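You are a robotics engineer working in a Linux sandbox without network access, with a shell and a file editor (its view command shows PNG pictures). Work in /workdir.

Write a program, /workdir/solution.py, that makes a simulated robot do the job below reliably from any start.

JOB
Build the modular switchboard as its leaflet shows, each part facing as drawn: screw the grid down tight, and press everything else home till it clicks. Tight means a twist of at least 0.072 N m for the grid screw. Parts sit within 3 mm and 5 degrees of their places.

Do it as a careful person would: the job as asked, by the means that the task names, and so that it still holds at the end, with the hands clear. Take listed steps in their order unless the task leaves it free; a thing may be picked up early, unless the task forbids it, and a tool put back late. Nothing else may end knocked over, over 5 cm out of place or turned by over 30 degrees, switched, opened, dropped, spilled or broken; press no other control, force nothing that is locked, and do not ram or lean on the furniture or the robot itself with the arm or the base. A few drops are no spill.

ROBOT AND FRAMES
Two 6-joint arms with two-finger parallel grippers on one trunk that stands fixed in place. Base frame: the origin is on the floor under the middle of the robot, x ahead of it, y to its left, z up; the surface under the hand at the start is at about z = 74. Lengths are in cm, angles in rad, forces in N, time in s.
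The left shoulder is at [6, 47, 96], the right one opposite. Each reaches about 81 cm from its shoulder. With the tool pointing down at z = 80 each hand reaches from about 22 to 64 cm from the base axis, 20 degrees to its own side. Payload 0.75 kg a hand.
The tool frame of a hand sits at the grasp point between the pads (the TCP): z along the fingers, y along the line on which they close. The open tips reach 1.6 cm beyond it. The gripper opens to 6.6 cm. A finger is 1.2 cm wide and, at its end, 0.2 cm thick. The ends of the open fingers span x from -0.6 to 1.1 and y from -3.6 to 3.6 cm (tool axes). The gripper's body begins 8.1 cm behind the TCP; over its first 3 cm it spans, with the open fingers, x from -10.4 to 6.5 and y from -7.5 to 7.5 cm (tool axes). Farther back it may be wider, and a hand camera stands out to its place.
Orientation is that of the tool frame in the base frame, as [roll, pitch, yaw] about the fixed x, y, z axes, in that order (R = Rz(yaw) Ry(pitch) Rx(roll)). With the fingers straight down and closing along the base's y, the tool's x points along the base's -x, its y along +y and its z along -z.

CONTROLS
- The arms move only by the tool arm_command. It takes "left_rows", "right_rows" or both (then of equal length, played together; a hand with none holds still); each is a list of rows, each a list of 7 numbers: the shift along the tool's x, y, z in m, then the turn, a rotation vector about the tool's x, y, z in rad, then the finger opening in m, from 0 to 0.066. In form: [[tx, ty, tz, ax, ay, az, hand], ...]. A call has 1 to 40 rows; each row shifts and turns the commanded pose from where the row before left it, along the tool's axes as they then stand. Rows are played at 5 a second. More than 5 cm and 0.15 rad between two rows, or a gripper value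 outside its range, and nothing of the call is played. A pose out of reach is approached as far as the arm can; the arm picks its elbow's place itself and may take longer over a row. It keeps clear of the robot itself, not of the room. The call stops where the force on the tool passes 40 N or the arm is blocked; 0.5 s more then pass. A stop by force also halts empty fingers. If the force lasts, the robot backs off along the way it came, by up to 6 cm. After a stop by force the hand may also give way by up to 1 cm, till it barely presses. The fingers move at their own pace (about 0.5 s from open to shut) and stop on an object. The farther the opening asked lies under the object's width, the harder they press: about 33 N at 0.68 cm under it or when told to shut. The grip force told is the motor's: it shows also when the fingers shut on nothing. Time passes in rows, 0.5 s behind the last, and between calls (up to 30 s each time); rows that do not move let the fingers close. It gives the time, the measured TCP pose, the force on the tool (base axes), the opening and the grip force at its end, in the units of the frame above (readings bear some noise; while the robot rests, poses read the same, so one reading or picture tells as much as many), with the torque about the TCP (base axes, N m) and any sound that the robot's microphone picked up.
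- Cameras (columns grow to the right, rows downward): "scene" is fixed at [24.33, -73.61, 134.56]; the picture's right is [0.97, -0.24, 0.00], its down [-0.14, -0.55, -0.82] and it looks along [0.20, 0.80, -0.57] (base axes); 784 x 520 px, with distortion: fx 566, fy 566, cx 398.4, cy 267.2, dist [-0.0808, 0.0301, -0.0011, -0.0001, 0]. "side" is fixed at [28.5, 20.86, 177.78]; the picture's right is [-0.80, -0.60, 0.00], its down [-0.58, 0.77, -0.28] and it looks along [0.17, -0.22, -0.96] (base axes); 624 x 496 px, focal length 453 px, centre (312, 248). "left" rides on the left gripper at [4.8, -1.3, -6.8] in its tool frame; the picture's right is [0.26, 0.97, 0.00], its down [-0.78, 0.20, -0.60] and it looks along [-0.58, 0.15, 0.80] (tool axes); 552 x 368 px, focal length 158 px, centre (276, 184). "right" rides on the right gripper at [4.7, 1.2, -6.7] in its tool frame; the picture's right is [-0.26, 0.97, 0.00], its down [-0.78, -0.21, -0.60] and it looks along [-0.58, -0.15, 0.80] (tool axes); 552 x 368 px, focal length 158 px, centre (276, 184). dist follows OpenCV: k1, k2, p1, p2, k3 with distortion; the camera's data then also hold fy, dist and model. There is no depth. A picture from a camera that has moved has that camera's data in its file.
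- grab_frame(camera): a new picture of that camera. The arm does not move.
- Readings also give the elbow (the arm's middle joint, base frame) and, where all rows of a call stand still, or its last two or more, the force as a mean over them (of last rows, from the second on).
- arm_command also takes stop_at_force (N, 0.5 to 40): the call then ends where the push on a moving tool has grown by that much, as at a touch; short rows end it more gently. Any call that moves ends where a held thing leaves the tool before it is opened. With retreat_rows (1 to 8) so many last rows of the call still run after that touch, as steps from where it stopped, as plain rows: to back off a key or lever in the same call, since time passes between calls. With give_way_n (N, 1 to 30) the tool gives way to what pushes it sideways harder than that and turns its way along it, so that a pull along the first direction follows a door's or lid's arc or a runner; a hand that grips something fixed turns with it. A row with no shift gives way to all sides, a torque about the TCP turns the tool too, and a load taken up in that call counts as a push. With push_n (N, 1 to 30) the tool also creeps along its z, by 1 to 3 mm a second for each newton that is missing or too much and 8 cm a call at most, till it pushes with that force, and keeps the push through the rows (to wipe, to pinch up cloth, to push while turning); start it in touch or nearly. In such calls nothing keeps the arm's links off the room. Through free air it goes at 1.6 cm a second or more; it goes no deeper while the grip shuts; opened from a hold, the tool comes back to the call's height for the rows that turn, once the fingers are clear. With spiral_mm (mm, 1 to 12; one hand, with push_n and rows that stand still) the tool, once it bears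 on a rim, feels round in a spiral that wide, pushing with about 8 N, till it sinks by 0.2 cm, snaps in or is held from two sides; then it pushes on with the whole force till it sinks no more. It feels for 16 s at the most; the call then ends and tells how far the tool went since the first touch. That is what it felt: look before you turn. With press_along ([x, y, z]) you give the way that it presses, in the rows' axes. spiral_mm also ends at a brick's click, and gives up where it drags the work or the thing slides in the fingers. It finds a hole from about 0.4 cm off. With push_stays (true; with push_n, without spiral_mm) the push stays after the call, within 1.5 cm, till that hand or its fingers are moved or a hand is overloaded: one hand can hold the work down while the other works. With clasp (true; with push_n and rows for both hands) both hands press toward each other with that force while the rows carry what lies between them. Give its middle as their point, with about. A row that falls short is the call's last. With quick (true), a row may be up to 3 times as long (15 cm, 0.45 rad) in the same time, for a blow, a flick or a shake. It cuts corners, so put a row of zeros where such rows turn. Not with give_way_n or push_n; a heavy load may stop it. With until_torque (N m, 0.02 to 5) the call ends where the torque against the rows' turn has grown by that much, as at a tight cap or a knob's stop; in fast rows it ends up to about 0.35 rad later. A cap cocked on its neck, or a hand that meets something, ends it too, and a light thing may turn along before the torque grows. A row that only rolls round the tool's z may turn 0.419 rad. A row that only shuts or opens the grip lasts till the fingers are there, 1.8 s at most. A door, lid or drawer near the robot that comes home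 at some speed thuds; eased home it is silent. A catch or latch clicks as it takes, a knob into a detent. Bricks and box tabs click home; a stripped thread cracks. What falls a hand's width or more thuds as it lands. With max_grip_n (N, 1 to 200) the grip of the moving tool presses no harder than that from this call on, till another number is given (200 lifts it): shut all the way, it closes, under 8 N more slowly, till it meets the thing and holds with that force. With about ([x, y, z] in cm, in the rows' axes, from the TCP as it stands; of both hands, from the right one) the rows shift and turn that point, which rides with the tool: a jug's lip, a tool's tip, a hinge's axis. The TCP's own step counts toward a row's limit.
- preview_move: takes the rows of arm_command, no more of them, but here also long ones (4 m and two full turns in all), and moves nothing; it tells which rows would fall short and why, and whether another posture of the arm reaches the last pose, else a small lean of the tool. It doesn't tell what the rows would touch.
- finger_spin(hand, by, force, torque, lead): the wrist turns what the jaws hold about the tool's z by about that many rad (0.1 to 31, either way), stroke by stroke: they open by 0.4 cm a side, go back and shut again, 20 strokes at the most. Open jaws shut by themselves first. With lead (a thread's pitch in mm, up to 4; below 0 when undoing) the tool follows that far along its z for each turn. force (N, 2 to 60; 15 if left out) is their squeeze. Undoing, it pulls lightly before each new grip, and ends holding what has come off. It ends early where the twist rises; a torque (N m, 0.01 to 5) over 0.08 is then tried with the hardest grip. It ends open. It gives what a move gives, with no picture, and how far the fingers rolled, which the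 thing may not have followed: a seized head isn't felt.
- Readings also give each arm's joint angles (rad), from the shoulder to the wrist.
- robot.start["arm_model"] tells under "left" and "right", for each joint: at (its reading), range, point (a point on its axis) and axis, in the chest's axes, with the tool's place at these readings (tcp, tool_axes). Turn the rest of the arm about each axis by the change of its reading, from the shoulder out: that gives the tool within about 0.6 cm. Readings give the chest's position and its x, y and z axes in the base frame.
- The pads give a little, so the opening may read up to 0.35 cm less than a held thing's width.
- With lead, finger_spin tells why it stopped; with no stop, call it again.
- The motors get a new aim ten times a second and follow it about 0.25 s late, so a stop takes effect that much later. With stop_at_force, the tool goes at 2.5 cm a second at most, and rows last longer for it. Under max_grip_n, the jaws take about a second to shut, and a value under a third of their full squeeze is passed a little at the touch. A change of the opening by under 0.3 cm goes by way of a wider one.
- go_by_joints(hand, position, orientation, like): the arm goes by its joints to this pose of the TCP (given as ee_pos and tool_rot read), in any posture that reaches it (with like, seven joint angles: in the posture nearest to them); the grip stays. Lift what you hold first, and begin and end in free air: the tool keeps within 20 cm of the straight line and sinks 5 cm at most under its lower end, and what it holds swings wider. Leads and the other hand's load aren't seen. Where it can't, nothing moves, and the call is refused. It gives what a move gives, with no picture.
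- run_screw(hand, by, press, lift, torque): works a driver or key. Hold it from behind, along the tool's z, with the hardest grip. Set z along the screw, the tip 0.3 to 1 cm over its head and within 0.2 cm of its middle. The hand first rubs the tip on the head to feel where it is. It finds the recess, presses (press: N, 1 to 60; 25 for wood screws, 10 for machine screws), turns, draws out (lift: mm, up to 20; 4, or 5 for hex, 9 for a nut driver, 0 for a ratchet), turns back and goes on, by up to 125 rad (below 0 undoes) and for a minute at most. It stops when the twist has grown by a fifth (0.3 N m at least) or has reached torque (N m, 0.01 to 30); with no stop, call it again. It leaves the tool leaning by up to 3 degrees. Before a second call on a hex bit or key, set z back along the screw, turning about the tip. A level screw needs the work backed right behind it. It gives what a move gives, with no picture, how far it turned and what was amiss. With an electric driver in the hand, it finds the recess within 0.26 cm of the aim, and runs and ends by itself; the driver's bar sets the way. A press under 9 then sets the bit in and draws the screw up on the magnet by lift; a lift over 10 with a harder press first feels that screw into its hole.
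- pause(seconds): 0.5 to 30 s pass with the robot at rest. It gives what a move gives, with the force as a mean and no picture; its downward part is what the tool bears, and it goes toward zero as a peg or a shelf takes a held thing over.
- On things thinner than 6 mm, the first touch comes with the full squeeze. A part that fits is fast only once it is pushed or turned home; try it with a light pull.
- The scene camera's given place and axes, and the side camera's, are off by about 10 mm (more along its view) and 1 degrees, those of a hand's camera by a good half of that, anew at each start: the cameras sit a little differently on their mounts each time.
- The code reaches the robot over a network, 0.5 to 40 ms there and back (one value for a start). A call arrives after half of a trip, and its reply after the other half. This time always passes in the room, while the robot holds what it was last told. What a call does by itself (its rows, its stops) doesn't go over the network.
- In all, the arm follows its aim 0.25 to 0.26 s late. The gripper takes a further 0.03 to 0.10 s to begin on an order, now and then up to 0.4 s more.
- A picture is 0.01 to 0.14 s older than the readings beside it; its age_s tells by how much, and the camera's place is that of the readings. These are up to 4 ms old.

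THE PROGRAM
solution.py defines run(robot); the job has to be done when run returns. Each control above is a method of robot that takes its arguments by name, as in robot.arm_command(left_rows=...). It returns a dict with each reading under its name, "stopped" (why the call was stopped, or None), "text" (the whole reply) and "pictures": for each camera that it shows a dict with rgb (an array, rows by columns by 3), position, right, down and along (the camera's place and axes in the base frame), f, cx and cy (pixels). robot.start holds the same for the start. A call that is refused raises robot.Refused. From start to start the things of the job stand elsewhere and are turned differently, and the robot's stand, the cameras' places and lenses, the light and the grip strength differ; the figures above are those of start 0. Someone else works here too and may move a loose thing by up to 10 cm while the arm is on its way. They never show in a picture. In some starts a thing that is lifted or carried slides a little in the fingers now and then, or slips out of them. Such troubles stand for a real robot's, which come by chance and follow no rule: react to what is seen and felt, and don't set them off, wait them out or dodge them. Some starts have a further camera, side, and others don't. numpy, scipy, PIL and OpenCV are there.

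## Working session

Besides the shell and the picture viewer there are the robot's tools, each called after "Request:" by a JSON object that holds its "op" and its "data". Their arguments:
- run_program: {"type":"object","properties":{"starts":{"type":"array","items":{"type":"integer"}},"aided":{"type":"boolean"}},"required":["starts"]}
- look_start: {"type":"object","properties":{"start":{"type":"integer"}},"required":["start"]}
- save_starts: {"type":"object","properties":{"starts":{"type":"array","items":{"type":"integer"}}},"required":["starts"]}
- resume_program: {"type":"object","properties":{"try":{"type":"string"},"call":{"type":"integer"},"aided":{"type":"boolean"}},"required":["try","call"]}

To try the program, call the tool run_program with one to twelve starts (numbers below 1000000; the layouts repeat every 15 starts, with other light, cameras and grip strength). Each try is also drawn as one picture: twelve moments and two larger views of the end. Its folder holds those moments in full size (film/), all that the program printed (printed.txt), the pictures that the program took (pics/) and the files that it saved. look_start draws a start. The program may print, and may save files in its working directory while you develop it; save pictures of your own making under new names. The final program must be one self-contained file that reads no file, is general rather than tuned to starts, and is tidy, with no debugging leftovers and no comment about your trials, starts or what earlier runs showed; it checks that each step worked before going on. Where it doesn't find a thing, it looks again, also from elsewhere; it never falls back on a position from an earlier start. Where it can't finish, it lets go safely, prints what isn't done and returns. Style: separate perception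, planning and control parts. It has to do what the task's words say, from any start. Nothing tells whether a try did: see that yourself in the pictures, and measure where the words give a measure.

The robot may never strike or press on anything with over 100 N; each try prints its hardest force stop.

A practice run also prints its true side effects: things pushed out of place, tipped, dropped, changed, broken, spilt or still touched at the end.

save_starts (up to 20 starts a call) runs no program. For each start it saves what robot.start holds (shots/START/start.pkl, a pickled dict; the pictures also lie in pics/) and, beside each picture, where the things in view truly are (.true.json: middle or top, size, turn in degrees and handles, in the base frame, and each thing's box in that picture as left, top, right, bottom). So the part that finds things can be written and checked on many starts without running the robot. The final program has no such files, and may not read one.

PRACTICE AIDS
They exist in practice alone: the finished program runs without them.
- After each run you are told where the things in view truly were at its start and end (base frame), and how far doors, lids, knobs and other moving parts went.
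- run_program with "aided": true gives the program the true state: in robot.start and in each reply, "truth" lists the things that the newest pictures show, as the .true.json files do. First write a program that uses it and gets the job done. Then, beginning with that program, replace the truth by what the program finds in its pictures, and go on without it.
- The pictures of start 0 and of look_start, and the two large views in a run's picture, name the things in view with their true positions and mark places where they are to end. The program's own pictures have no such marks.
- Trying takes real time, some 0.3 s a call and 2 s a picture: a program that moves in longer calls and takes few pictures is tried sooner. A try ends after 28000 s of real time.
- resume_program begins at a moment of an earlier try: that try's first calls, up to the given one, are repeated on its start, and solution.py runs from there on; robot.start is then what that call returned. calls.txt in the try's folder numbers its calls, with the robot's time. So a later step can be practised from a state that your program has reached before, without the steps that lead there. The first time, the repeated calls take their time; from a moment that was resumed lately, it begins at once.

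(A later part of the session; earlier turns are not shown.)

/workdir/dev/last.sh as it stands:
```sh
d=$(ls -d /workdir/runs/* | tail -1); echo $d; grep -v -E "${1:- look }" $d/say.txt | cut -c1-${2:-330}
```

```bash
cd /workdir && sh dev/last.sh
```

```text
/workdir/runs/014_start1
[1] PLAN green earth bar right 5.72 take z [ 0.24  0.15 -0.96] put z [ 0.    0.16 -0.99] q [ 0.97  0.94  1.02  0.11  1.04 -0.63]
[8] lowered tip [ 17.09 -20.44   0.64] [-0.03  0.02  0.13][-0.1  0.  -0. ] F [-3.7 -1.6  5. ] T [-0.08, -0.03, 0.02] w 2.89 g 0.6 []
[9] grip tip [ 17.09 -20.43   0.62]  F [-3.2 -1.1  5.3] T [-0.07, -0.03, 0.05] w 1.81 g 32.9 []
[19] lowered tip [-2.91 -0.17  2.3 ] [-0.05  0.03  0.06][0.1 0.3 0. ] F [-0.1  0.8  1.5] T [-0.14, 0.03, 0.03] w 1.7 g 33.6 []
[20]    truth green earth bar [-2.9 -0.2  2.3] foot/top [1.5 3.2] yaw 0.0 tilt 6
[20]    believed [-3.   -0.26  1.89] y-0.0 t0.3
[21] spiral tip [-3.04  0.03  1.24]  F [-2.8 -2.8  0.5] T [0.08, -0.33, -0.07] w 1.67 g 33.4 ['the right tool went since the first touch: [-0.05, 0.03, -0.13]', 'heard: snap', 'stopped in row 2 (right hand): it sank and bears again, or is held from two sides; the commanded pose is now the measured one']
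[21]    believed [-3.04  0.08  0.86] y0.3 t0.5
[22]    truth green earth bar [-3.   0.   1.3] foot/top [0.6 2.1] yaw 0.0 tilt 1
[23] open tip [-3.    0.06  1.16]  F [ 3.   4.5 -0.4] T [-0.13, 0.04, 0.04] w 2.59 g 0.1 []
[25]    truth green earth bar [-3.   0.   1.3] foot/top [0.6 2.1] yaw 0.0 tilt 0
[25] PLAN blue neutral bar right 5.56 take z [ 0.    0.16 -0.99] put z [ 0.    0.16 -0.99] q [0.88 1.09 0.72 0.11 1.2  2.43]
[31] lowered tip [ 12.01 -20.42   0.36] [0.01 0.01 0.06][-0.1  0.1  0. ] F [-3.6 -2.7  1.7] T [0.0, 0.12, -0.04] w 2.89 g 0.1 []
[32] grip tip [ 11.99 -20.37   0.35]  F [-6.3 -4.2  1. ] T [0.09, -0.08, -0.05] w 1.67 g 32.8 []
[42] lowered tip [ 2.94 -0.04  1.9 ] [-0.05 -0.13 -0.31][-0.2  0.2  0.1] F [-8.1 -8.8  0.7] T [0.11, -0.04, -0.01] w 1.67 g 33.2 []
[43]    truth blue neutral bar [ 3.  -0.1  2.3] foot/top [1.6 3. ] yaw 0.0 tilt 0
[43]    believed [ 3.1  -0.17  1.56] y-0.0 t0.4
[44] spiral tip [2.99 0.13 0.94]  F [-4.8 -6.9 -0.6] T [0.16, -0.04, -0.03] w 1.67 g 33.2 ['the right tool went since the first touch: [0.06, 0.08, -0.08]', 'heard: snap', 'stopped in row 2 (right hand): it sank and bears again, or is held from two sides; the commanded pose is now the measured one']
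[44]    believed [2.99 0.03 0.59] y0.2 t0.5
[45]    truth blue neutral bar [3.1 0.1 1.3] foot/top [0.6 2.1] yaw 0.0 tilt 0
[46] open tip [3.02 0.1  0.94]  F [0.8 1.2 0.3] T [-0.02, 0.08, -0.01] w 2.59 g 0.1 []
[48]    truth blue neutral bar [3.  0.  1.3] foot/top [0.6 2.1] yaw 0.0 tilt 0
[48] PLAN grid left 0.24 take z [ 0.  0. -1.] put z [ 0.  0. -1.] q [0.9  0.9  1.   0.01 1.27 2.46]
[56] lowered tip [-4.02 28.06  1.76] [-0.02 -0.06 -0.04][-0.   0.  -0.3] F [ 1.9 -0.9  2.2] T [0.11, 0.16, -0.06] w 3.78 g 0.0 []
[57] grip tip [-4.01 28.05  1.72]  F [-1.2  0.8  2.1] T [-0.15, -0.37, 0.0] w 2.62 g 32.9 []
[67] lowered tip [0.13 1.08 5.09] [0.13 0.1  0.08][-0.1 -0.2  0.2] F [ 0.7 -0.6  0.3] T [0.2, 0.1, -0.02] w 2.62 g 32.6 []
[68]    truth grey module grid [0.1 0.1 5.8] foot/top [5.6 6.1] yaw 0.0 tilt 0
[68]    believed [ 0.09 -0.04  5.58] y0.2 t0.3
[69] spiral tip [-0.09  1.08  3.54]  F [ 2.9 -3.3  3.7] T [0.05, 0.13, -0.02] w 2.62 g 33.3 ['the left tool went since the first touch: [-0.36, 0.21, -0.91]', 'stopped in row 2 (left hand): it sank and bears again, or is held from two sides; the commanded pose is now the measured one']
[69]    believed [-0.1   0.11  4.05] y0.2 t1.5
[70]    truth grey module grid [-0.2  0.1  4.3] foot/top [4.1 4.6] yaw 0.0 tilt 0
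[71] open tip [-0.08  1.08  3.53]  F [ 3.7 -3.   0.8] T [0.08, 0.13, 0.03] w 3.51 g 0.1 []
[73]    truth grey module grid [-0.2  0.2  4.3] foot/top [4.1 4.6] yaw 0.0 tilt 0
[73] PLAN screw right 0.0 take z [-0.  0. -1.] put z [-0. -0. -1.] q [0.86 0.75 1.24 0.01 1.14 2.44]
[81] lowered tip [  6.38 -28.77   1.15] [-0.02  0.03 -0.  ][-0.2  0.   0.2] F [0.8 0.1 1.5] T [0.02, -0.07, 0.02] w 1.97 g 0.0 []
[82] grip tip [  6.35 -28.81   1.12]  F [2.2 0.6 5.9] T [-0.1, 0.12, -0.03] w 0.81 g 33.0 []
[93] lowered tip [ 0.03 -8.93  6.09] [ 0.02 -0.03 -0.14][ 0.2 -0.1 -0. ] F [1.4 1.8 2.2] T [-0.05, 0.13, -0.02] w 0.81 g 32.6 []
[94]    truth grid screw [ 0.  -9.   5.8] foot/top [4.9 6.8] yaw 0.0 tilt 3
[94]    truth grid screw [ 14.7 -12.8   0.9] foot/top [0.  1.8] yaw 120.0 tilt 0
[94]    believed [ 0.18 -9.04  4.96] y-0.1 t0.2
[94] real 166.37 cpu 7.12
```

```bash
cd /workdir && ls && wc -l src/*.py dev/*.py && cat src/a_geometry.py src/b_models.py
```

```text
dev
pics
runs
shots
solution.py
src
start0
v
  151 src/a_geometry.py
  229 src/b_models.py
  253 src/c_perception.py
  148 src/d_planning.py
   89 src/e_control.py
   57 src/f_job.py
   74 dev/S.py
   17 dev/ba1.py
   70 dev/ba2.py
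   80 dev/base.py
   13 dev/build.py
    9 dev/calls.py
   91 dev/edge.py
   19 dev/exp_servo.py
   24 dev/fing.py
   30 dev/fing2.py
   28 dev/harness.py
   10 dev/k1.py
   18 dev/k2.py
    7 dev/mk5.py
   19 dev/mont.py
    9 dev/plot.py
   21 dev/t1.py
   19 dev/t2.py
   18 dev/t3.py
   14 dev/t4.py
    8 dev/t5.py
   27 dev/t6.py
   16 dev/t7.py
    9 dev/t8.py
   48 dev/util.py
    6 dev/x1.py
   18 dev/x2.py
    9 dev/x3.py
   15 dev/x4.py
   90 dev/x_common.py
 1763 total
"""Builds the modular switchboard of the leaflet with two arms and their hand cameras.

Lengths are in cm, angles in rad, poses are 4 x 4 matrices. The work frame has its origin under the
middle of the wall box, on the mat, with x away from the robot, y to its left and z up.

The file has five parts: geometry, models, perception, planning and control.
"""
import itertools
from dataclasses import dataclass, field, replace

import cv2
import numpy as np
from scipy.spatial.transform import Rotation

# ======================================================================================
# Geometry
# ======================================================================================

DEG = np.pi / 180
X, Y, Z = np.eye(3)


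def shift(x=0.0, y=0.0, z=0.0):
    pose = np.eye(4)
    pose[:3, 3] = x, y, z
    return pose


def turn(rotation_vector):
    pose = np.eye(4)
    pose[:3, :3] = cv2.Rodrigues(np.asarray(rotation_vector, float))[0]
    return pose


def inverse(pose):
    result = np.eye(4)
    result[:3, :3] = pose[:3, :3].T
    result[:3, 3] = -pose[:3, :3].T @ pose[:3, 3]
    return result


def apply(pose, points):
    return np.asarray(points, float) @ pose[:3, :3].T + pose[:3, 3]


def nudged(pose, step):
    """The pose shifted by step[:3] and turned about its own origin by step[3:], in outer axes."""
    result = turn(step[3:]) @ pose
    result[:3, 3] = pose[:3, 3] + step[:3]
    return result


def difference(pose, reference):
    """The step that nudges the reference into the pose."""
    rotation = Rotation.from_matrix(pose[:3, :3] @ reference[:3, :3].T)
    return np.r_[pose[:3, 3] - reference[:3, 3], rotation.as_rotvec()]


def lever(offset):
    """Turns a small step of a body at one point into its step at a point that lies offset from it."""
    result = np.eye(6)
    result[:3, 3:] = np.cross(offset, np.eye(3))
    return result


def spread(*deviations):
    return np.diag(np.square(deviations))


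def length(vectors):
    return np.linalg.norm(vectors, axis=-1)


def unit(vectors):
    return vectors / np.maximum(length(vectors), 1e-9)[..., None]


def yaw_of(pose):
    return np.arctan2(pose[1, 0], pose[0, 0])


def tilt_of(pose):
    return np.arccos(np.clip(pose[2, 2], -1, 1))


def lattice(*axes):
    return np.stack(np.meshgrid(*axes, indexing="ij"), -1).reshape(-1, len(axes)).astype(float)


FINGERS_DOWN = turn(np.pi * Y)


class Linkage:
    """Kinematics of one arm as its motors read it: waist, shoulder, elbow and three wrist joints."""

    def __init__(self, start, side):
        model = start["arm_model"][side]
        points = np.array(model["point"])
        self.sense = np.sign(model["axis"][0][2])
        self.shoulder = points[1] + start["chest position"]
        upper = points[3] - points[1]
        self.upper = length(upper)
        self.crank = np.arctan2(length(upper[:2]), upper[2]) - model["at"][1]
        self.fore = length(points[5] - points[3])
        self.hand = length(model["tcp"] - points[5])
        self.low, self.high = np.delete(model["range"], 2, axis=0).T
        self.span = self.upper + self.fore

    def motion(self, q):
        """The tool's pose, and its step for a unit turn of each joint."""
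        s = self.sense
        chain = ((s * Z, q[0], 0), (Y, q[1] + self.crank, self.upper), (Y, q[2] - self.crank, self.fore),
                 (s * Z, q[3], 0), (Y, q[4], 0), (s * Z, q[5], self.hand))
        pose, axes, points = shift(*self.shoulder), [], []
        for axis, angle, link in chain:
            axes.append(pose[:3, :3] @ axis)
            points.append(pose[:3, 3])
            pose = pose @ turn(angle * axis) @ shift(z=link)
        return pose, np.hstack([np.cross(axes, pose[:3, 3] - points), axes]).T

    def pose(self, q):
        return self.motion(q)[0]

    def wrist(self, poses):
        """The wrist's middle as seen from the shoulder."""
        return poses[..., :3, 3] - poses[..., :3, 2] * self.hand - self.shoulder

    def joints(self, poses):
        """Joint angles for one pose or an array of poses, elbow up."""
        wrist = self.wrist(poses)
        heading = np.arctan2(wrist[..., 1], wrist[..., 0])
        cosine = (length(wrist) ** 2 - self.upper ** 2 - self.fore ** 2) / (2 * self.upper * self.fore)
        bend = np.arccos(np.clip(cosine, -1, 1))
        lean = (np.arctan2(length(wrist[..., :2]), wrist[..., 2])
                - np.arctan2(self.fore * np.sin(bend), self.upper + self.fore * np.cos(bend)))
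        slope = lean + bend
        along = np.stack([np.cos(heading) * np.sin(slope), np.sin(heading) * np.sin(slope), np.cos(slope)], -1)
        across = np.stack([-np.sin(heading), np.cos(heading), 0 * heading], -1)
        m = np.stack([np.cross(across, along), across, along], -2) @ poses[..., :3, :3]
        s = self.sense
        return np.stack([s * heading, lean - self.crank, bend + self.crank,
                         s * np.arctan2(m[..., 1, 2], m[..., 0, 2]), np.arccos(np.clip(m[..., 2, 2], -1, 1)),
                         s * np.arctan2(m[..., 2, 1], -m[..., 2, 0])], -1)

    def weight_levers(self, q):
        """How strongly the arm's weight turns each joint, in rough units."""
        upper, fore, roll, pitch = q[..., 1] + self.crank, q[..., 1] + q[..., 2], q[..., 3], q[..., 4]
        hand = np.sin(fore) * np.cos(pitch) + np.cos(fore) * np.sin(pitch) * np.cos(roll)
        elbow = np.sin(fore) + 0.2 * hand
        return np.stack([0 * fore, 1.3 * np.sin(upper) + elbow, elbow, -np.sin(fore) * np.sin(pitch) * np.sin(roll),
                         np.cos(fore) * np.sin(pitch) + np.sin(fore) * np.cos(pitch) * np.cos(roll), 0 * fore], -1)
# ======================================================================================
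# Models: the shapes of the kit, the bench and the hand, and what the leaflet asks for
# ======================================================================================


class Shape:
    """A rigid body: the edges that show in a picture, and the blocks and upright drums that fill it."""

    def __init__(self, edges=(), solids=()):
        self.edges = np.array(edges, float).reshape(-1, 2, 3)
        self.solids = np.array(solids, float).reshape(-1, 7)
        self.centres, self.halves, self.round = self.solids[:, :3], self.solids[:, 3:6], self.solids[:, 6] > 0
        self.radius = length(abs(self.centres) + self.halves).max(initial=0)
        self.low = (self.centres - self.halves).min(0, initial=np.inf)
        self.high = (self.centres + self.halves).max(0, initial=-np.inf)

    def distance(self, points):
        """From each point to the body; below zero inside it."""
        offsets = points[..., None, :] - self.centres
        gaps = abs(offsets) - self.halves
        gaps[..., self.round, 0] = length(offsets[..., self.round, :2]) - self.halves[self.round, 0]
        gaps[..., self.round, 1] = -np.inf
        return (length(np.maximum(gaps, 0)) + np.minimum(gaps.max(-1), 0)).min(-1, initial=np.inf)

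    def hides(self, eye, points, margin=-0.03):
        """Whether the body, grown by the margin, stands between the eye and each point."""
        start, halves = eye - self.centres, np.maximum(self.halves + margin, 0.005)
        rays = (points - eye)[:, None] + 1e-9
        enter = (-np.sign(rays) * halves - start) / rays
        leave = (np.sign(rays) * halves - start) / rays
        if self.round.any():
            flat, origin = rays[..., :2], start[self.round, :2]
            nearest = -(flat * origin).sum(-1) / (flat ** 2).sum(-1)
            inside = halves[self.round, 0] ** 2 - ((origin + nearest[..., None] * flat) ** 2).sum(-1)
            chord = np.sign(inside) * np.sqrt(abs(inside)) / length(flat)
            enter[:, self.round, 0], leave[:, self.round, 0] = nearest - chord, nearest + chord
        enter, leave = enter.max(-1), leave.min(-1)
        return ((enter < leave) & (enter < 0.999) & (leave > 0)).any(-1)

    def surface(self):
        """Points on the block that bounds the body."""
        return lattice(*(np.linspace(a, b, int((b - a) / 2) + 2) for a, b in zip(self.low, self.high)))

    def outline(self, eye):
        """The edges, with the sides of the drums as they are seen from the eye."""
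        centres, halves = self.centres[self.round], self.halves[self.round]
        towards = (eye - centres) * [1, 1, 0]
        sine = np.minimum(halves[:, :1] / np.maximum(length(towards), 1e-6)[:, None], 1)
        lines = [self.edges]
        for side in (-1, 1):
            normal = unit(towards) * sine + side * np.cross(Z, unit(towards)) * np.sqrt(1 - sine ** 2)
            middle = centres + halves[:, :1] * normal
            lines.append(np.stack([middle - halves * Z, middle + halves * Z], 1))
        return np.concatenate(lines)


def loop(corners):
    return list(zip(corners, np.roll(corners, -1, axis=0)))


def rectangle(half_x, half_y, z, x=0.0, y=0.0):
    return loop([(x + i * half_x, y + j * half_y, z) for i, j in ((-1, -1), (1, -1), (1, 1), (-1, 1))])


def circle(radius, z, x=0.0, y=0.0):
    angles = np.linspace(0, 2 * np.pi, 12 if radius < 0.8 else 24, endpoint=False)
    radius /= np.cos(angles[1] / 2)
    return loop([(x + radius * np.cos(a), y + radius * np.sin(a), z) for a in angles])


def frame(half_x, half_y, foot, top):
    """All twelve edges of a block."""
    posts = [((x, y, foot), (x, y, top)) for x in (-half_x, half_x) for y in (-half_y, half_y)]
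    return rectangle(half_x, half_y, foot) + rectangle(half_x, half_y, top) + posts


def block(half_x, half_y, foot, top, x=0.0, y=0.0):
    return [(x, y, (foot + top) / 2, half_x, half_y, (top - foot) / 2, 0)]


def drum(radius, foot, top, x=0.0, y=0.0):
    return [(x, y, (foot + top) / 2, radius, radius, (top - foot) / 2, 1)]


def span(xs, ys, zs):
    return block(np.ptp(xs) / 2, np.ptp(ys) / 2, *zs, np.mean(xs), np.mean(ys))


def both(make):
    return make(-1) + make(1)


@dataclass(eq=False)
class Thing:
    shape: Shape
    pose: np.ndarray = field(default_factory=shift)

    def distance(self, points):
        return self.shape.distance(apply(inverse(self.pose), points))

    def hides(self, eye, points, margin=-0.03):
        back = inverse(self.pose)
        return self.shape.hides(apply(back, eye), apply(back, points), margin)


MAT_HEIGHT = 75.2
MAT_X, MAT_Y = (-12.0, 20.18), (-40.56, 39.55)
TABLE_Z, TABLE_FRONT = -1.2, -15.18
BOX_X, BOX_Y, BOX_TOP = 8.0, 11.25, 5.0
INNER_X, INNER_Y, FLOOR = 7.13, 10.38, 0.66
LEDGE_Y, LEDGE_TOP = 7.64, 4.1
BAR_X, PEG_Y, SCREW_Y, ROW_X, PITCH = 3.0, 2.8, 9.0, 3.35, 2.25

BOX = Shape(
    rectangle(BOX_X, BOX_Y, BOX_TOP) + rectangle(INNER_X, INNER_Y, BOX_TOP)
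    + rectangle(INNER_X, LEDGE_Y, LEDGE_TOP)[::2] + both(lambda s: rectangle(0.6, 2.0, FLOOR, s * BAR_X)),
    block(BOX_X, BOX_Y, 0, FLOOR)
    + both(lambda s: span((s * INNER_X, s * BOX_X), (-BOX_Y, BOX_Y), (0, BOX_TOP))
           + span((-BOX_X, BOX_X), (s * INNER_Y, s * BOX_Y), (0, BOX_TOP))
           + span((-INNER_X, INNER_X), (s * LEDGE_Y, s * INNER_Y), (0, LEDGE_TOP))))

BENCH = Shape(
    [((MAT_X[0], MAT_Y[0], 0), (MAT_X[0], MAT_Y[1], 0)), ((MAT_X[1], MAT_Y[0], 0), (MAT_X[1], -10, 0)),
     ((TABLE_FRONT, -60, TABLE_Z), (TABLE_FRONT, 40, TABLE_Z))] + [((MAT_X[0], y, 0), (17, y, 0)) for y in MAT_Y],
    span(MAT_X, MAT_Y, (TABLE_Z, 0)) + span((TABLE_FRONT, 28), (-90, 43), (-5, TABLE_Z)))

ROOM = Shape(solids=span((MAT_X[1], 22), (-90, 43), (0, 2)) + span((21, 28), (-90, 43), (0, 4.5))
             + span((27, 35), (-120, 90), (0, 90)) + span((-12, 20), (-62, -42.6), (TABLE_Z, 1.3))
             + span((-12, 20), (-100, -62), (0, 8)) + span((20, 28), (-100, -55), (0, 36))
             + sum((span((20.9 + 0.6 * step, 28), (-21, 21), (4, 9 + 5 * step)) for step in range(6)), []))
STAND = Shape(solids=span((-30, 18.5), (-62, 62), (60, 83.5)))

WIDEST = 6.6
FINGERTIP = np.array([0.34, 0.0, 1.63])
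PAD = FINGERTIP - 0.5 * Z
FINGER_SECTIONS = np.array([  # z, x from, x to, y from and y to beyond the half opening; tool axes
    [1.63, -0.14, 0.82, 0.0, 0.18], [-2.0, -1.44, 1.55, 0.36, 1.77], [-2.8, -1.72, 1.72, 0.44, 2.5],
    [-3.5, -2.0, 1.9, 0.5, 3.0], [-4.5, -2.33, 2.06, 0.6, 3.1], [-6.0, -2.4, 2.1, 0.7, 3.0],
    [-8.1, -2.4, 2.1, 0.7, 3.0]])


def finger_corners(opening):
    """Corners by finger and cross-section, in tool axes."""
    return np.array([[[(x, side * (opening / 2 + y), z) for x in (x0, x1) for y in (y0, y1)]
                      for z, x0, x1, y0, y1 in FINGER_SECTIONS] for side in (-1, 1)])


def finger_edges(opening, eye):
    """The straight edges that outline the fingers for a camera at the eye, in tool axes."""
    edges = []
    for side, corners in zip((-1, 1), finger_corners(opening)):
        edges.append((corners[0, 3], corners[1, 3]))
        if opening / 2 - side * eye[1] > 0.9:
            edges += [(corners[0, 0], corners[4, 0]), (corners[0, 0], corners[0, 2])]
    return edges


def hand_points(opening, mount):
    """Points on the hand's surface in tool axes, and the room that each should have to spare."""
    heights = np.array([1.63, 1.2, 0.7, 0.1, -0.6, -1.3, -2.0, -2.8, -3.5, -4.5, -6.0])
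    sections = np.array([np.interp(-heights, -FINGER_SECTIONS[:, 0], column) for column in FINGER_SECTIONS.T]).T
    points = [lattice(np.linspace(x0, x1, 3), side * (opening / 2 + np.array([y0, y1])), [z])
              for z, x0, x1, y0, y1 in sections for side in (-1, 1)]
    points += [lattice([-2.7, 0, 3], np.linspace(-1, 1, 7) * max(5.3, opening / 2 + 4.2), [-8.1, -11]),
               lattice([-3.5, 3.5], [-3.5, 3.5], [-15, -19, -23]),
               lattice([-10.4, -8, -6], [-2.3, 0, 2.3], [-9.5, -13.5]),
               mount[:3, 3] + lattice([-0.6, 0.6, 1.8], [-1.2, 0, 1.2], [0.5, -2])]
    points = np.concatenate(points)
    return points, np.interp(-points[:, 2], [-1, 3, 8], [0, 0.2, 0.7])


@dataclass(eq=False)
class Kind:
    """A kind of part. Its frame lies in the middle of its foot and is the work frame's way round when built in."""
    name: str
    shape: Shape
    grips: list  # the point between the pads, the heading of the line on which they close, the width there
    symmetry: int = 1


CAP_FOOT, CAP_TOP = 2.3, 3.5


def module(name, slots, symmetry=1):
    cap, body = slots * PITCH / 2 - 0.015, slots * PITCH / 2 - 0.215
    shape = Shape(frame(1.92, body, 0, CAP_FOOT) + frame(2.25, cap, CAP_FOOT, CAP_TOP),
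                  block(1.92, body, 0, CAP_FOOT) + block(2.25, cap, CAP_FOOT, CAP_TOP))
    return Kind(name, shape, [((0, 0, 3.0), 0, 4.5), ((0, 0, 3.0), 90 * DEG, 2 * cap)], symmetry)


def bar(name):
    shape = Shape(frame(0.9, 3.5, 0, 1) + frame(0.39, 2.07, 1, 1.35) + both(lambda s: circle(0.27, 1, 0, s * PEG_Y)),
                  block(0.9, 3.5, 0, 1) + block(0.39, 2.07, 1, 1.35))
    return Kind(name, shape, [((0, 0, 0.8), 0, 1.8)], 2)


def all_round(height, width):
    return [((0, 0, height), heading * DEG, width) for heading in range(0, 180, 30)]


AMBER, ROCKER, FAN = module("amber indicator", 1, 2), module("rocker switch", 1), module("fan regulator", 2)
RED, SOCKET, BLANK, BELL = module("red power", 1), module("socket", 2), module("blank", 1, 2), module("bell push", 1)
BLUE_BAR, GREEN_BAR = bar("blue neutral bar"), bar("green earth bar")
SCREW = Kind("screw", Shape(circle(0.44, 1.75) + circle(0.44, 1.4) + circle(0.18, 0), drum(0.44, 1.4, 1.75) + drum(0.18, 0, 1.4)),
             all_round(1.65, 0.9), 12)
KNOB = Kind("knob", Shape(circle(1.35, 0) + circle(1.35, 1.45), drum(1.35, 0, 1.45)), all_round(0.95, 2.7), 12)
ROWS = {ROW_X: [AMBER, ROCKER, ROCKER, ROCKER, FAN], -ROW_X: [RED, SOCKET, BLANK, ROCKER, BELL]}


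def slots():
    for x, kinds in ROWS.items():
        y = 3 * PITCH
        for kind in kinds:
            half = round(2 * kind.shape.high[1] / PITCH) * PITCH / 2
            yield kind, x, y - half, half - 0.135
            y -= 2 * half


GRID = Kind("grid", Shape(
    rectangle(7.0, 10.26, 0.5) + sum((rectangle(2.0, half, 0.5, x, y) for _, x, y, half in slots()), []),
    block(1.35, 10.26, 0, 0.5) + both(lambda s: span((s * 5.35, s * 7), (-10.26, 10.26), (0, 0.5))
                                      + span((-7, 7), (s * 6.615, s * 10.26), (0, 0.5)))
    + sum((block(2.1, 0.135, 0, 0.5, x, y + half + 0.135) for _, x, y, half in slots() if y < 5), [])),
    [((0, PITCH / 2, 0.1), 0, 2.7), ((0, -PITCH / 2, 0.1), 0, 2.7)])
COVER = Kind("cover", Shape(
    frame(8.2, 11.6, 0, 0.7) + both(lambda s: rectangle(2.31, 6.81, 0.7, s * ROW_X)),
    block(1.04, 11.6, 0, 0.7) + both(lambda s: span((s * 5.66, s * 8.2), (-11.6, 11.6), (0, 0.7))
                                     + span((-8.2, 8.2), (s * 6.81, s * 11.6), (0, 0.7)))),
    [((0, 0, 0.8), 0, 2.08)], 2)
```

```bash
cd /workdir && cat src/c_perception.py
```

```text
# ======================================================================================
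# Perception
# ======================================================================================


class Picture:
    """One picture of a hand camera, with the arm's state and the camera's pose in the work frame."""

    def __init__(self, shot, joints, opening, mount, camera):
        self.rgb = cv2.GaussianBlur(np.asarray(shot["rgb"], np.float32), (0, 0), 0.7)
        self.focal = shot["f"]
        self.middle = np.array([shot["cx"], shot["cy"]]) - 0.5
        self.size = np.array(self.rgb.shape[1::-1])
        self.joints, self.opening, self.mount, self.camera = joints, opening, mount, camera
        fingers = np.zeros(self.rgb.shape[:2], np.uint8)
        for corners in self.project(apply(self.tool, finger_corners(opening))):
            for piece in np.concatenate([corners[:-1], corners[1:]], 1):
                cv2.fillConvexPoly(fingers, cv2.convexHull(np.round(piece).astype(np.int32)), 1)
        self.fingers = cv2.dilate(fingers, np.ones((9, 9), np.uint8)) > 0

    @property
    def eye(self):
        return self.camera[:3, 3]

    @property
    def tool(self):
        return self.camera @ inverse(self.mount)

    def project(self, points):
        local = (points - self.eye) @ self.camera[:3, :3]
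        return local[..., :2] / np.maximum(local[..., 2:], 0.02) * self.focal + self.middle

    def shows(self, pixels):
        """Whether the pixels lie in the picture and off the fingers."""
        inside = np.clip(pixels, 4, self.size - 5)
        return (inside == pixels).all(-1) & ~self.fingers[inside[..., 1].astype(int), inside[..., 0].astype(int)]

    def colours(self, pixels):
        flat = pixels.reshape(-1, 2).astype(np.float32)
        padded = np.resize(flat, (len(flat) // 1024 + 1, 1024, 2))
        values = cv2.remap(self.rgb, padded, None, cv2.INTER_LINEAR, borderMode=cv2.BORDER_REPLICATE)
        return values.reshape(-1, 3)[:len(flat)].reshape(pixels.shape[:-1] + (3,))

    def blocked(self, points, things, margin=-0.03):
        hidden = np.zeros(len(points), bool)
        rays = unit(points - self.eye)
        for thing in things:
            near = ~hidden & (length(np.cross(rays, thing.pose[:3, 3] - self.eye)) < thing.shape.radius + 0.5)
            if near.any():
                hidden[near] = thing.hides(self.eye, points[near], margin)
        return hidden


@dataclass
class Fit:
    pose: np.ndarray
    information: np.ndarray
    sought: int
    found: int

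    @property
    def share(self):
        return self.found / max(self.sought, 1)


def edge_points(picture, thing, others, spacing=6.0):
    """Points along the edges of the thing that the picture should show, and the edges' normals in it."""
    edges = apply(thing.pose, thing.shape.outline(apply(inverse(thing.pose), picture.eye)))
    along = edges[:, 1] - edges[:, 0]
    sight = edges.mean(1) - picture.eye
    counts = np.minimum(length(np.cross(along, sight)) / length(sight) ** 2 * picture.focal / spacing + 0.75, 60)
    index = np.repeat(np.arange(len(edges)), counts.astype(int))
    fractions = (np.arange(len(index)) - np.searchsorted(index, index) + 0.8) / (counts.astype(int)[index] + 0.6)
    points = edges[index, 0] + fractions[:, None] * along[index]
    pixels = picture.project(points)
    tangents = unit(picture.project(points + 1e-3 * along[index]) - pixels)
    keep = picture.shows(pixels) & (length(points - picture.eye) < 55)
    keep[keep] = ~picture.blocked(points[keep], [thing, *others])
    return points[keep], tangents[keep, ::-1] * [-1, 1]


def nearest_edges(picture, pixels, normals, reach):
    """Where the colour changes most within reach of the pixels, along the normals, and by how much."""
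    steps = np.arange(-reach - 1.5, reach + 1.6, 0.5)
    sideways = np.array([-2, -0.7, 0.7, 2])[:, None, None, None] * (normals[:, ::-1] * [-1, 1])[:, None]
    profile = picture.colours(pixels[:, None] + steps[:, None] * normals[:, None] + sideways).mean(0)
    change = length(profile[:, 2:] - profile[:, :-2])
    before, at, after, steps = change[:, :-2], change[:, 1:-1], change[:, 2:], steps[2:-2]
    score = ((at >= before) & (at > after)) * np.sqrt(at) * np.exp(-0.5 * (steps / (0.6 * reach)) ** 2)
    best = np.arange(len(pixels)), score.argmax(1)
    bend = np.minimum(before[best] - 2 * at[best] + after[best], -1e-6)
    offsets = steps[best[1]] + np.clip(0.25 * (before[best] - after[best]) / bend, -0.5, 0.5)
    return pixels + offsets[:, None] * normals, at[best] * (score[best] > 0)


def fit_edges(sights, pose, covariance, reaches, others=()):
    """Moves a pose, within its covariance, till the edges of the things that ride on it match the pictures.

    Each sight is a picture with these things, placed relative to the pose; the others may hide them.
    """
    guess, stiffness = pose, np.linalg.inv(covariance)
    for reach in reaches:
        local, planes, depths, strengths = [], [], [], []
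        for picture, things in sights:
            placed = [Thing(thing.shape, pose @ thing.pose) for thing in things]
            for thing in placed:
                points, normals = edge_points(picture, thing, [t for t in (*placed, *others) if t is not thing])
                pixels, strength = nearest_edges(picture, picture.project(points), normals, reach)
                view = inverse(picture.camera)[:3]
                planes.append(np.c_[normals * picture.focal, ((picture.middle - pixels) * normals).sum(1)] @ view)
                depths.append(np.tile(view[2], (len(points), 1)))
                local.append(apply(inverse(pose), points))
                strengths.append(strength)
        local, planes, depths, strengths = map(np.concatenate, (local, planes, depths, strengths))
        for scale in np.maximum(reach * 0.5 ** np.arange(5), 0.2 * reach + 0.2):
            points = apply(pose, local)
            depth = np.maximum((points * depths[:, :3]).sum(1) + depths[:, 3], 0.1)
            misses = ((points * planes[:, :3]).sum(1) + planes[:, 3]) / depth
            slopes = np.c_[planes[:, :3], np.cross(points - pose[:3, 3], planes[:, :3])] / depth[:, None]
            weights = np.minimum(strengths / 8, 1) ** 2 / (1 + (misses / scale) ** 2) ** 2 / max(1, scale) ** 2
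            information = slopes.T @ (slopes * weights[:, None])
            pull = slopes.T @ (weights * misses) + stiffness @ difference(pose, guess)
            pose = nudged(pose, -np.linalg.solve(information + stiffness, pull))
    return Fit(pose, information, len(misses), int(((abs(misses) < 1) & (strengths > 3)).sum()))


class Calibration:
    """Where one arm's tool and camera truly are, learnt from pictures of its fingers and of the bench."""

    OFFSETS, SAG, ORIGIN, MOUNT = slice(0, 6), slice(6, 12), slice(12, 15), slice(15, 21)
    PRIOR = np.array([0.04, 0.02, 0.02, 0.05, 0.05, 0.05] + [0.01] * 6 + [30, 30, 0.5] + [0.7] * 3 + [0.012] * 3)
    SCATTER = spread(0.05, 0.05, 0.05, 0.003, 0.003, 0.003)

    def __init__(self, linkage, given_mount):
        self.linkage, self.given_mount = linkage, given_mount
        self.guess = np.zeros(len(self.PRIOR))
        self.guess[self.ORIGIN] = 45, 0, MAT_HEIGHT
        self.values, self.covariance = self.guess.copy(), spread(*self.PRIOR)
        self.stiffness = np.linalg.inv(self.covariance)
        self.views = []

    @property
    def mount(self):
        return nudged(self.given_mount, self.values[self.MOUNT])

    @property
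    def base(self):
        """The robot's base frame in the work frame."""
        return shift(*-self.values[self.ORIGIN])

    def error(self, q):
        return self.values[self.OFFSETS] + self.values[self.SAG] * self.linkage.weight_levers(q)

    def tool(self, q):
        return self.base @ self.linkage.pose(q + self.error(q))

    def joints(self, tools):
        """What the motors read when the tool is at these poses of the work frame."""
        true = self.linkage.joints(inverse(self.base) @ tools)
        return true - self.error(true - self.error(true))

    def camera(self, q):
        """The camera's pose, and its step for a unit change of each calibration value."""
        tool, motion = self.linkage.motion(q + self.error(q))
        camera = tool @ self.mount
        motion = lever(camera[:3, 3] - tool[:3, 3]) @ motion
        return self.base @ camera, np.hstack([motion, motion * self.linkage.weight_levers(q), -np.eye(6, 3),
                                              np.kron(np.eye(2), tool[:3, :3])])

    def learn_mount(self, mount, information):
        known = np.linalg.inv(np.linalg.inv(information + np.eye(6)) + spread(*[0.015] * 3, *[0.002] * 3))
        block_of = self.MOUNT, self.MOUNT
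        self.stiffness[block_of] = np.diag(self.PRIOR[self.MOUNT] ** -2) + known
        self.values[self.MOUNT] = self.guess[self.MOUNT] = difference(mount, self.given_mount)
        self.covariance = np.linalg.inv(self.stiffness)

    def learn_view(self, q, camera, information):
        self.views.append((q, camera, np.linalg.inv(np.linalg.inv(information + 1e-3 * np.eye(6)) + self.SCATTER)))
        if len(self.views) > 60:
            del self.views[20]
        for _ in range(4 if len(self.views) < 12 else 1):
            stiffness, pull = self.stiffness.copy(), self.stiffness @ (self.guess - self.values)
            for joints, seen, weight in self.views:
                expected, slopes = self.camera(joints)
                miss = difference(seen, expected)
                if len(self.views) > 8:
                    weight = weight / np.sqrt(1 + miss @ weight @ miss / 12)
                stiffness += slopes.T @ weight @ slopes
                pull += slopes.T @ weight @ miss
            self.covariance = np.linalg.inv(stiffness)
            self.values = self.values + self.covariance @ pull

    def doubt(self, q):
        """The covariance of the camera's pose."""
        slopes = self.camera(q)[1]
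        return slopes @ self.covariance @ slopes.T + 2 * self.SCATTER


def locate_camera(sights, covariance, reaches, others=()):
    """Fits the pose of the camera, the same in all the sights, to things whose places are known."""
    camera = sights[0][0].camera
    riding = [(picture, [Thing(t.shape, inverse(camera) @ t.pose) for t in things]) for picture, things in sights]
    fit = fit_edges(riding, camera, covariance, reaches, others)
    return replace(fit, pose=camera @ inverse(fit.pose) @ camera)


def find_mount(pictures):
    """The camera's pose in the tool frame, from pictures of the dark fingers before a light wall."""
    given = pictures[0].mount
    offsets = lattice(*[np.linspace(-1.8, 1.8, 25)] * 3)
    contrast, sights = 0, []
    for picture in pictures:
        picture.camera = given
        picture.fingers[:] = False
        fingers = Thing(Shape(finger_edges(picture.opening, picture.eye)))
        points, normals = edge_points(picture, fingers, [], 12)
        cores = np.c_[0.3 + 0 * points[:, 0], np.sign(points[:, 1]) * (picture.opening / 2 + 0.55), 0 * points[:, 0]]
        normals *= np.sign(((picture.project(points) - picture.project(cores)) * normals).sum(1))[:, None]
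        pixels = picture.project(points - offsets[:, None])
        for distance in (-5, -2, 2, 5):
            light = np.minimum(picture.colours(pixels + distance * normals).mean(-1), 130)
            contrast = contrast + np.sign(distance) * light.sum(1)
        sights.append((picture, [fingers]))
    for picture in pictures:
        picture.camera = shift(*offsets[np.argmax(contrast)]) @ given
    return locate_camera(sights, spread(*Calibration.PRIOR[Calibration.MOUNT]), (8, 4, 2))


def find_box(picture):
    """The camera's pose in the work frame, from a picture whose camera is roughly placed over the mat."""
    cell = 0.5
    axis = np.arange(-50, 50, cell)
    points = lattice(axis, axis, [BOX_TOP - 1]).reshape(len(axis), len(axis), 3)
    pixels = picture.project(points)
    rgb = picture.colours(pixels) + 10
    wood = np.clip((rgb[..., 0] - rgb[..., 2]) / (rgb[..., 0] + rgb[..., 2]) - 0.1, -0.25, 0.25) * picture.shows(pixels)
    near = np.arange(-18, 18.1, cell)
    candidates = []
    for yaw in np.arange(-16, 17, 4) * DEG:
        gap = (abs(apply(turn(-yaw * Z), lattice(near, near, [0]))[:, :2]) - [BOX_X, BOX_Y]).max(1)
        pattern = ((gap < 0.3) * 1.0 - 1.3 * ((gap > 0.3) & (gap < 4))).reshape(len(near), len(near))
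        match = cv2.filter2D(wood, -1, pattern, borderType=cv2.BORDER_CONSTANT)
        x, y, _ = points.reshape(-1, 3)[match.argmax()]
        candidates.append((match.max(), turn(-yaw * Z) @ shift(-x, -y) @ picture.camera))
    fits = []
    for _, camera in sorted(candidates, key=lambda candidate: -candidate[0])[:4]:
        about_box = lever(camera[:3, 3] - BOX_TOP * Z)
        covariance = about_box @ spread(2, 2, 2, 0.07, 0.07, 0.07) @ about_box.T
        for scale in (0.95, 1.0, 1.05):
            picture.camera = shift(*camera[:3, 3] * (scale - 1)) @ camera
            picture.camera = locate_camera([(picture, [Thing(BOX)])], covariance, (8, 5, 3)).pose
            fits.append(locate_camera([(picture, [Thing(BOX), Thing(BENCH)])], covariance, (6, 3, 2)))
    return max(fits, key=lambda fit: fit.found)
```

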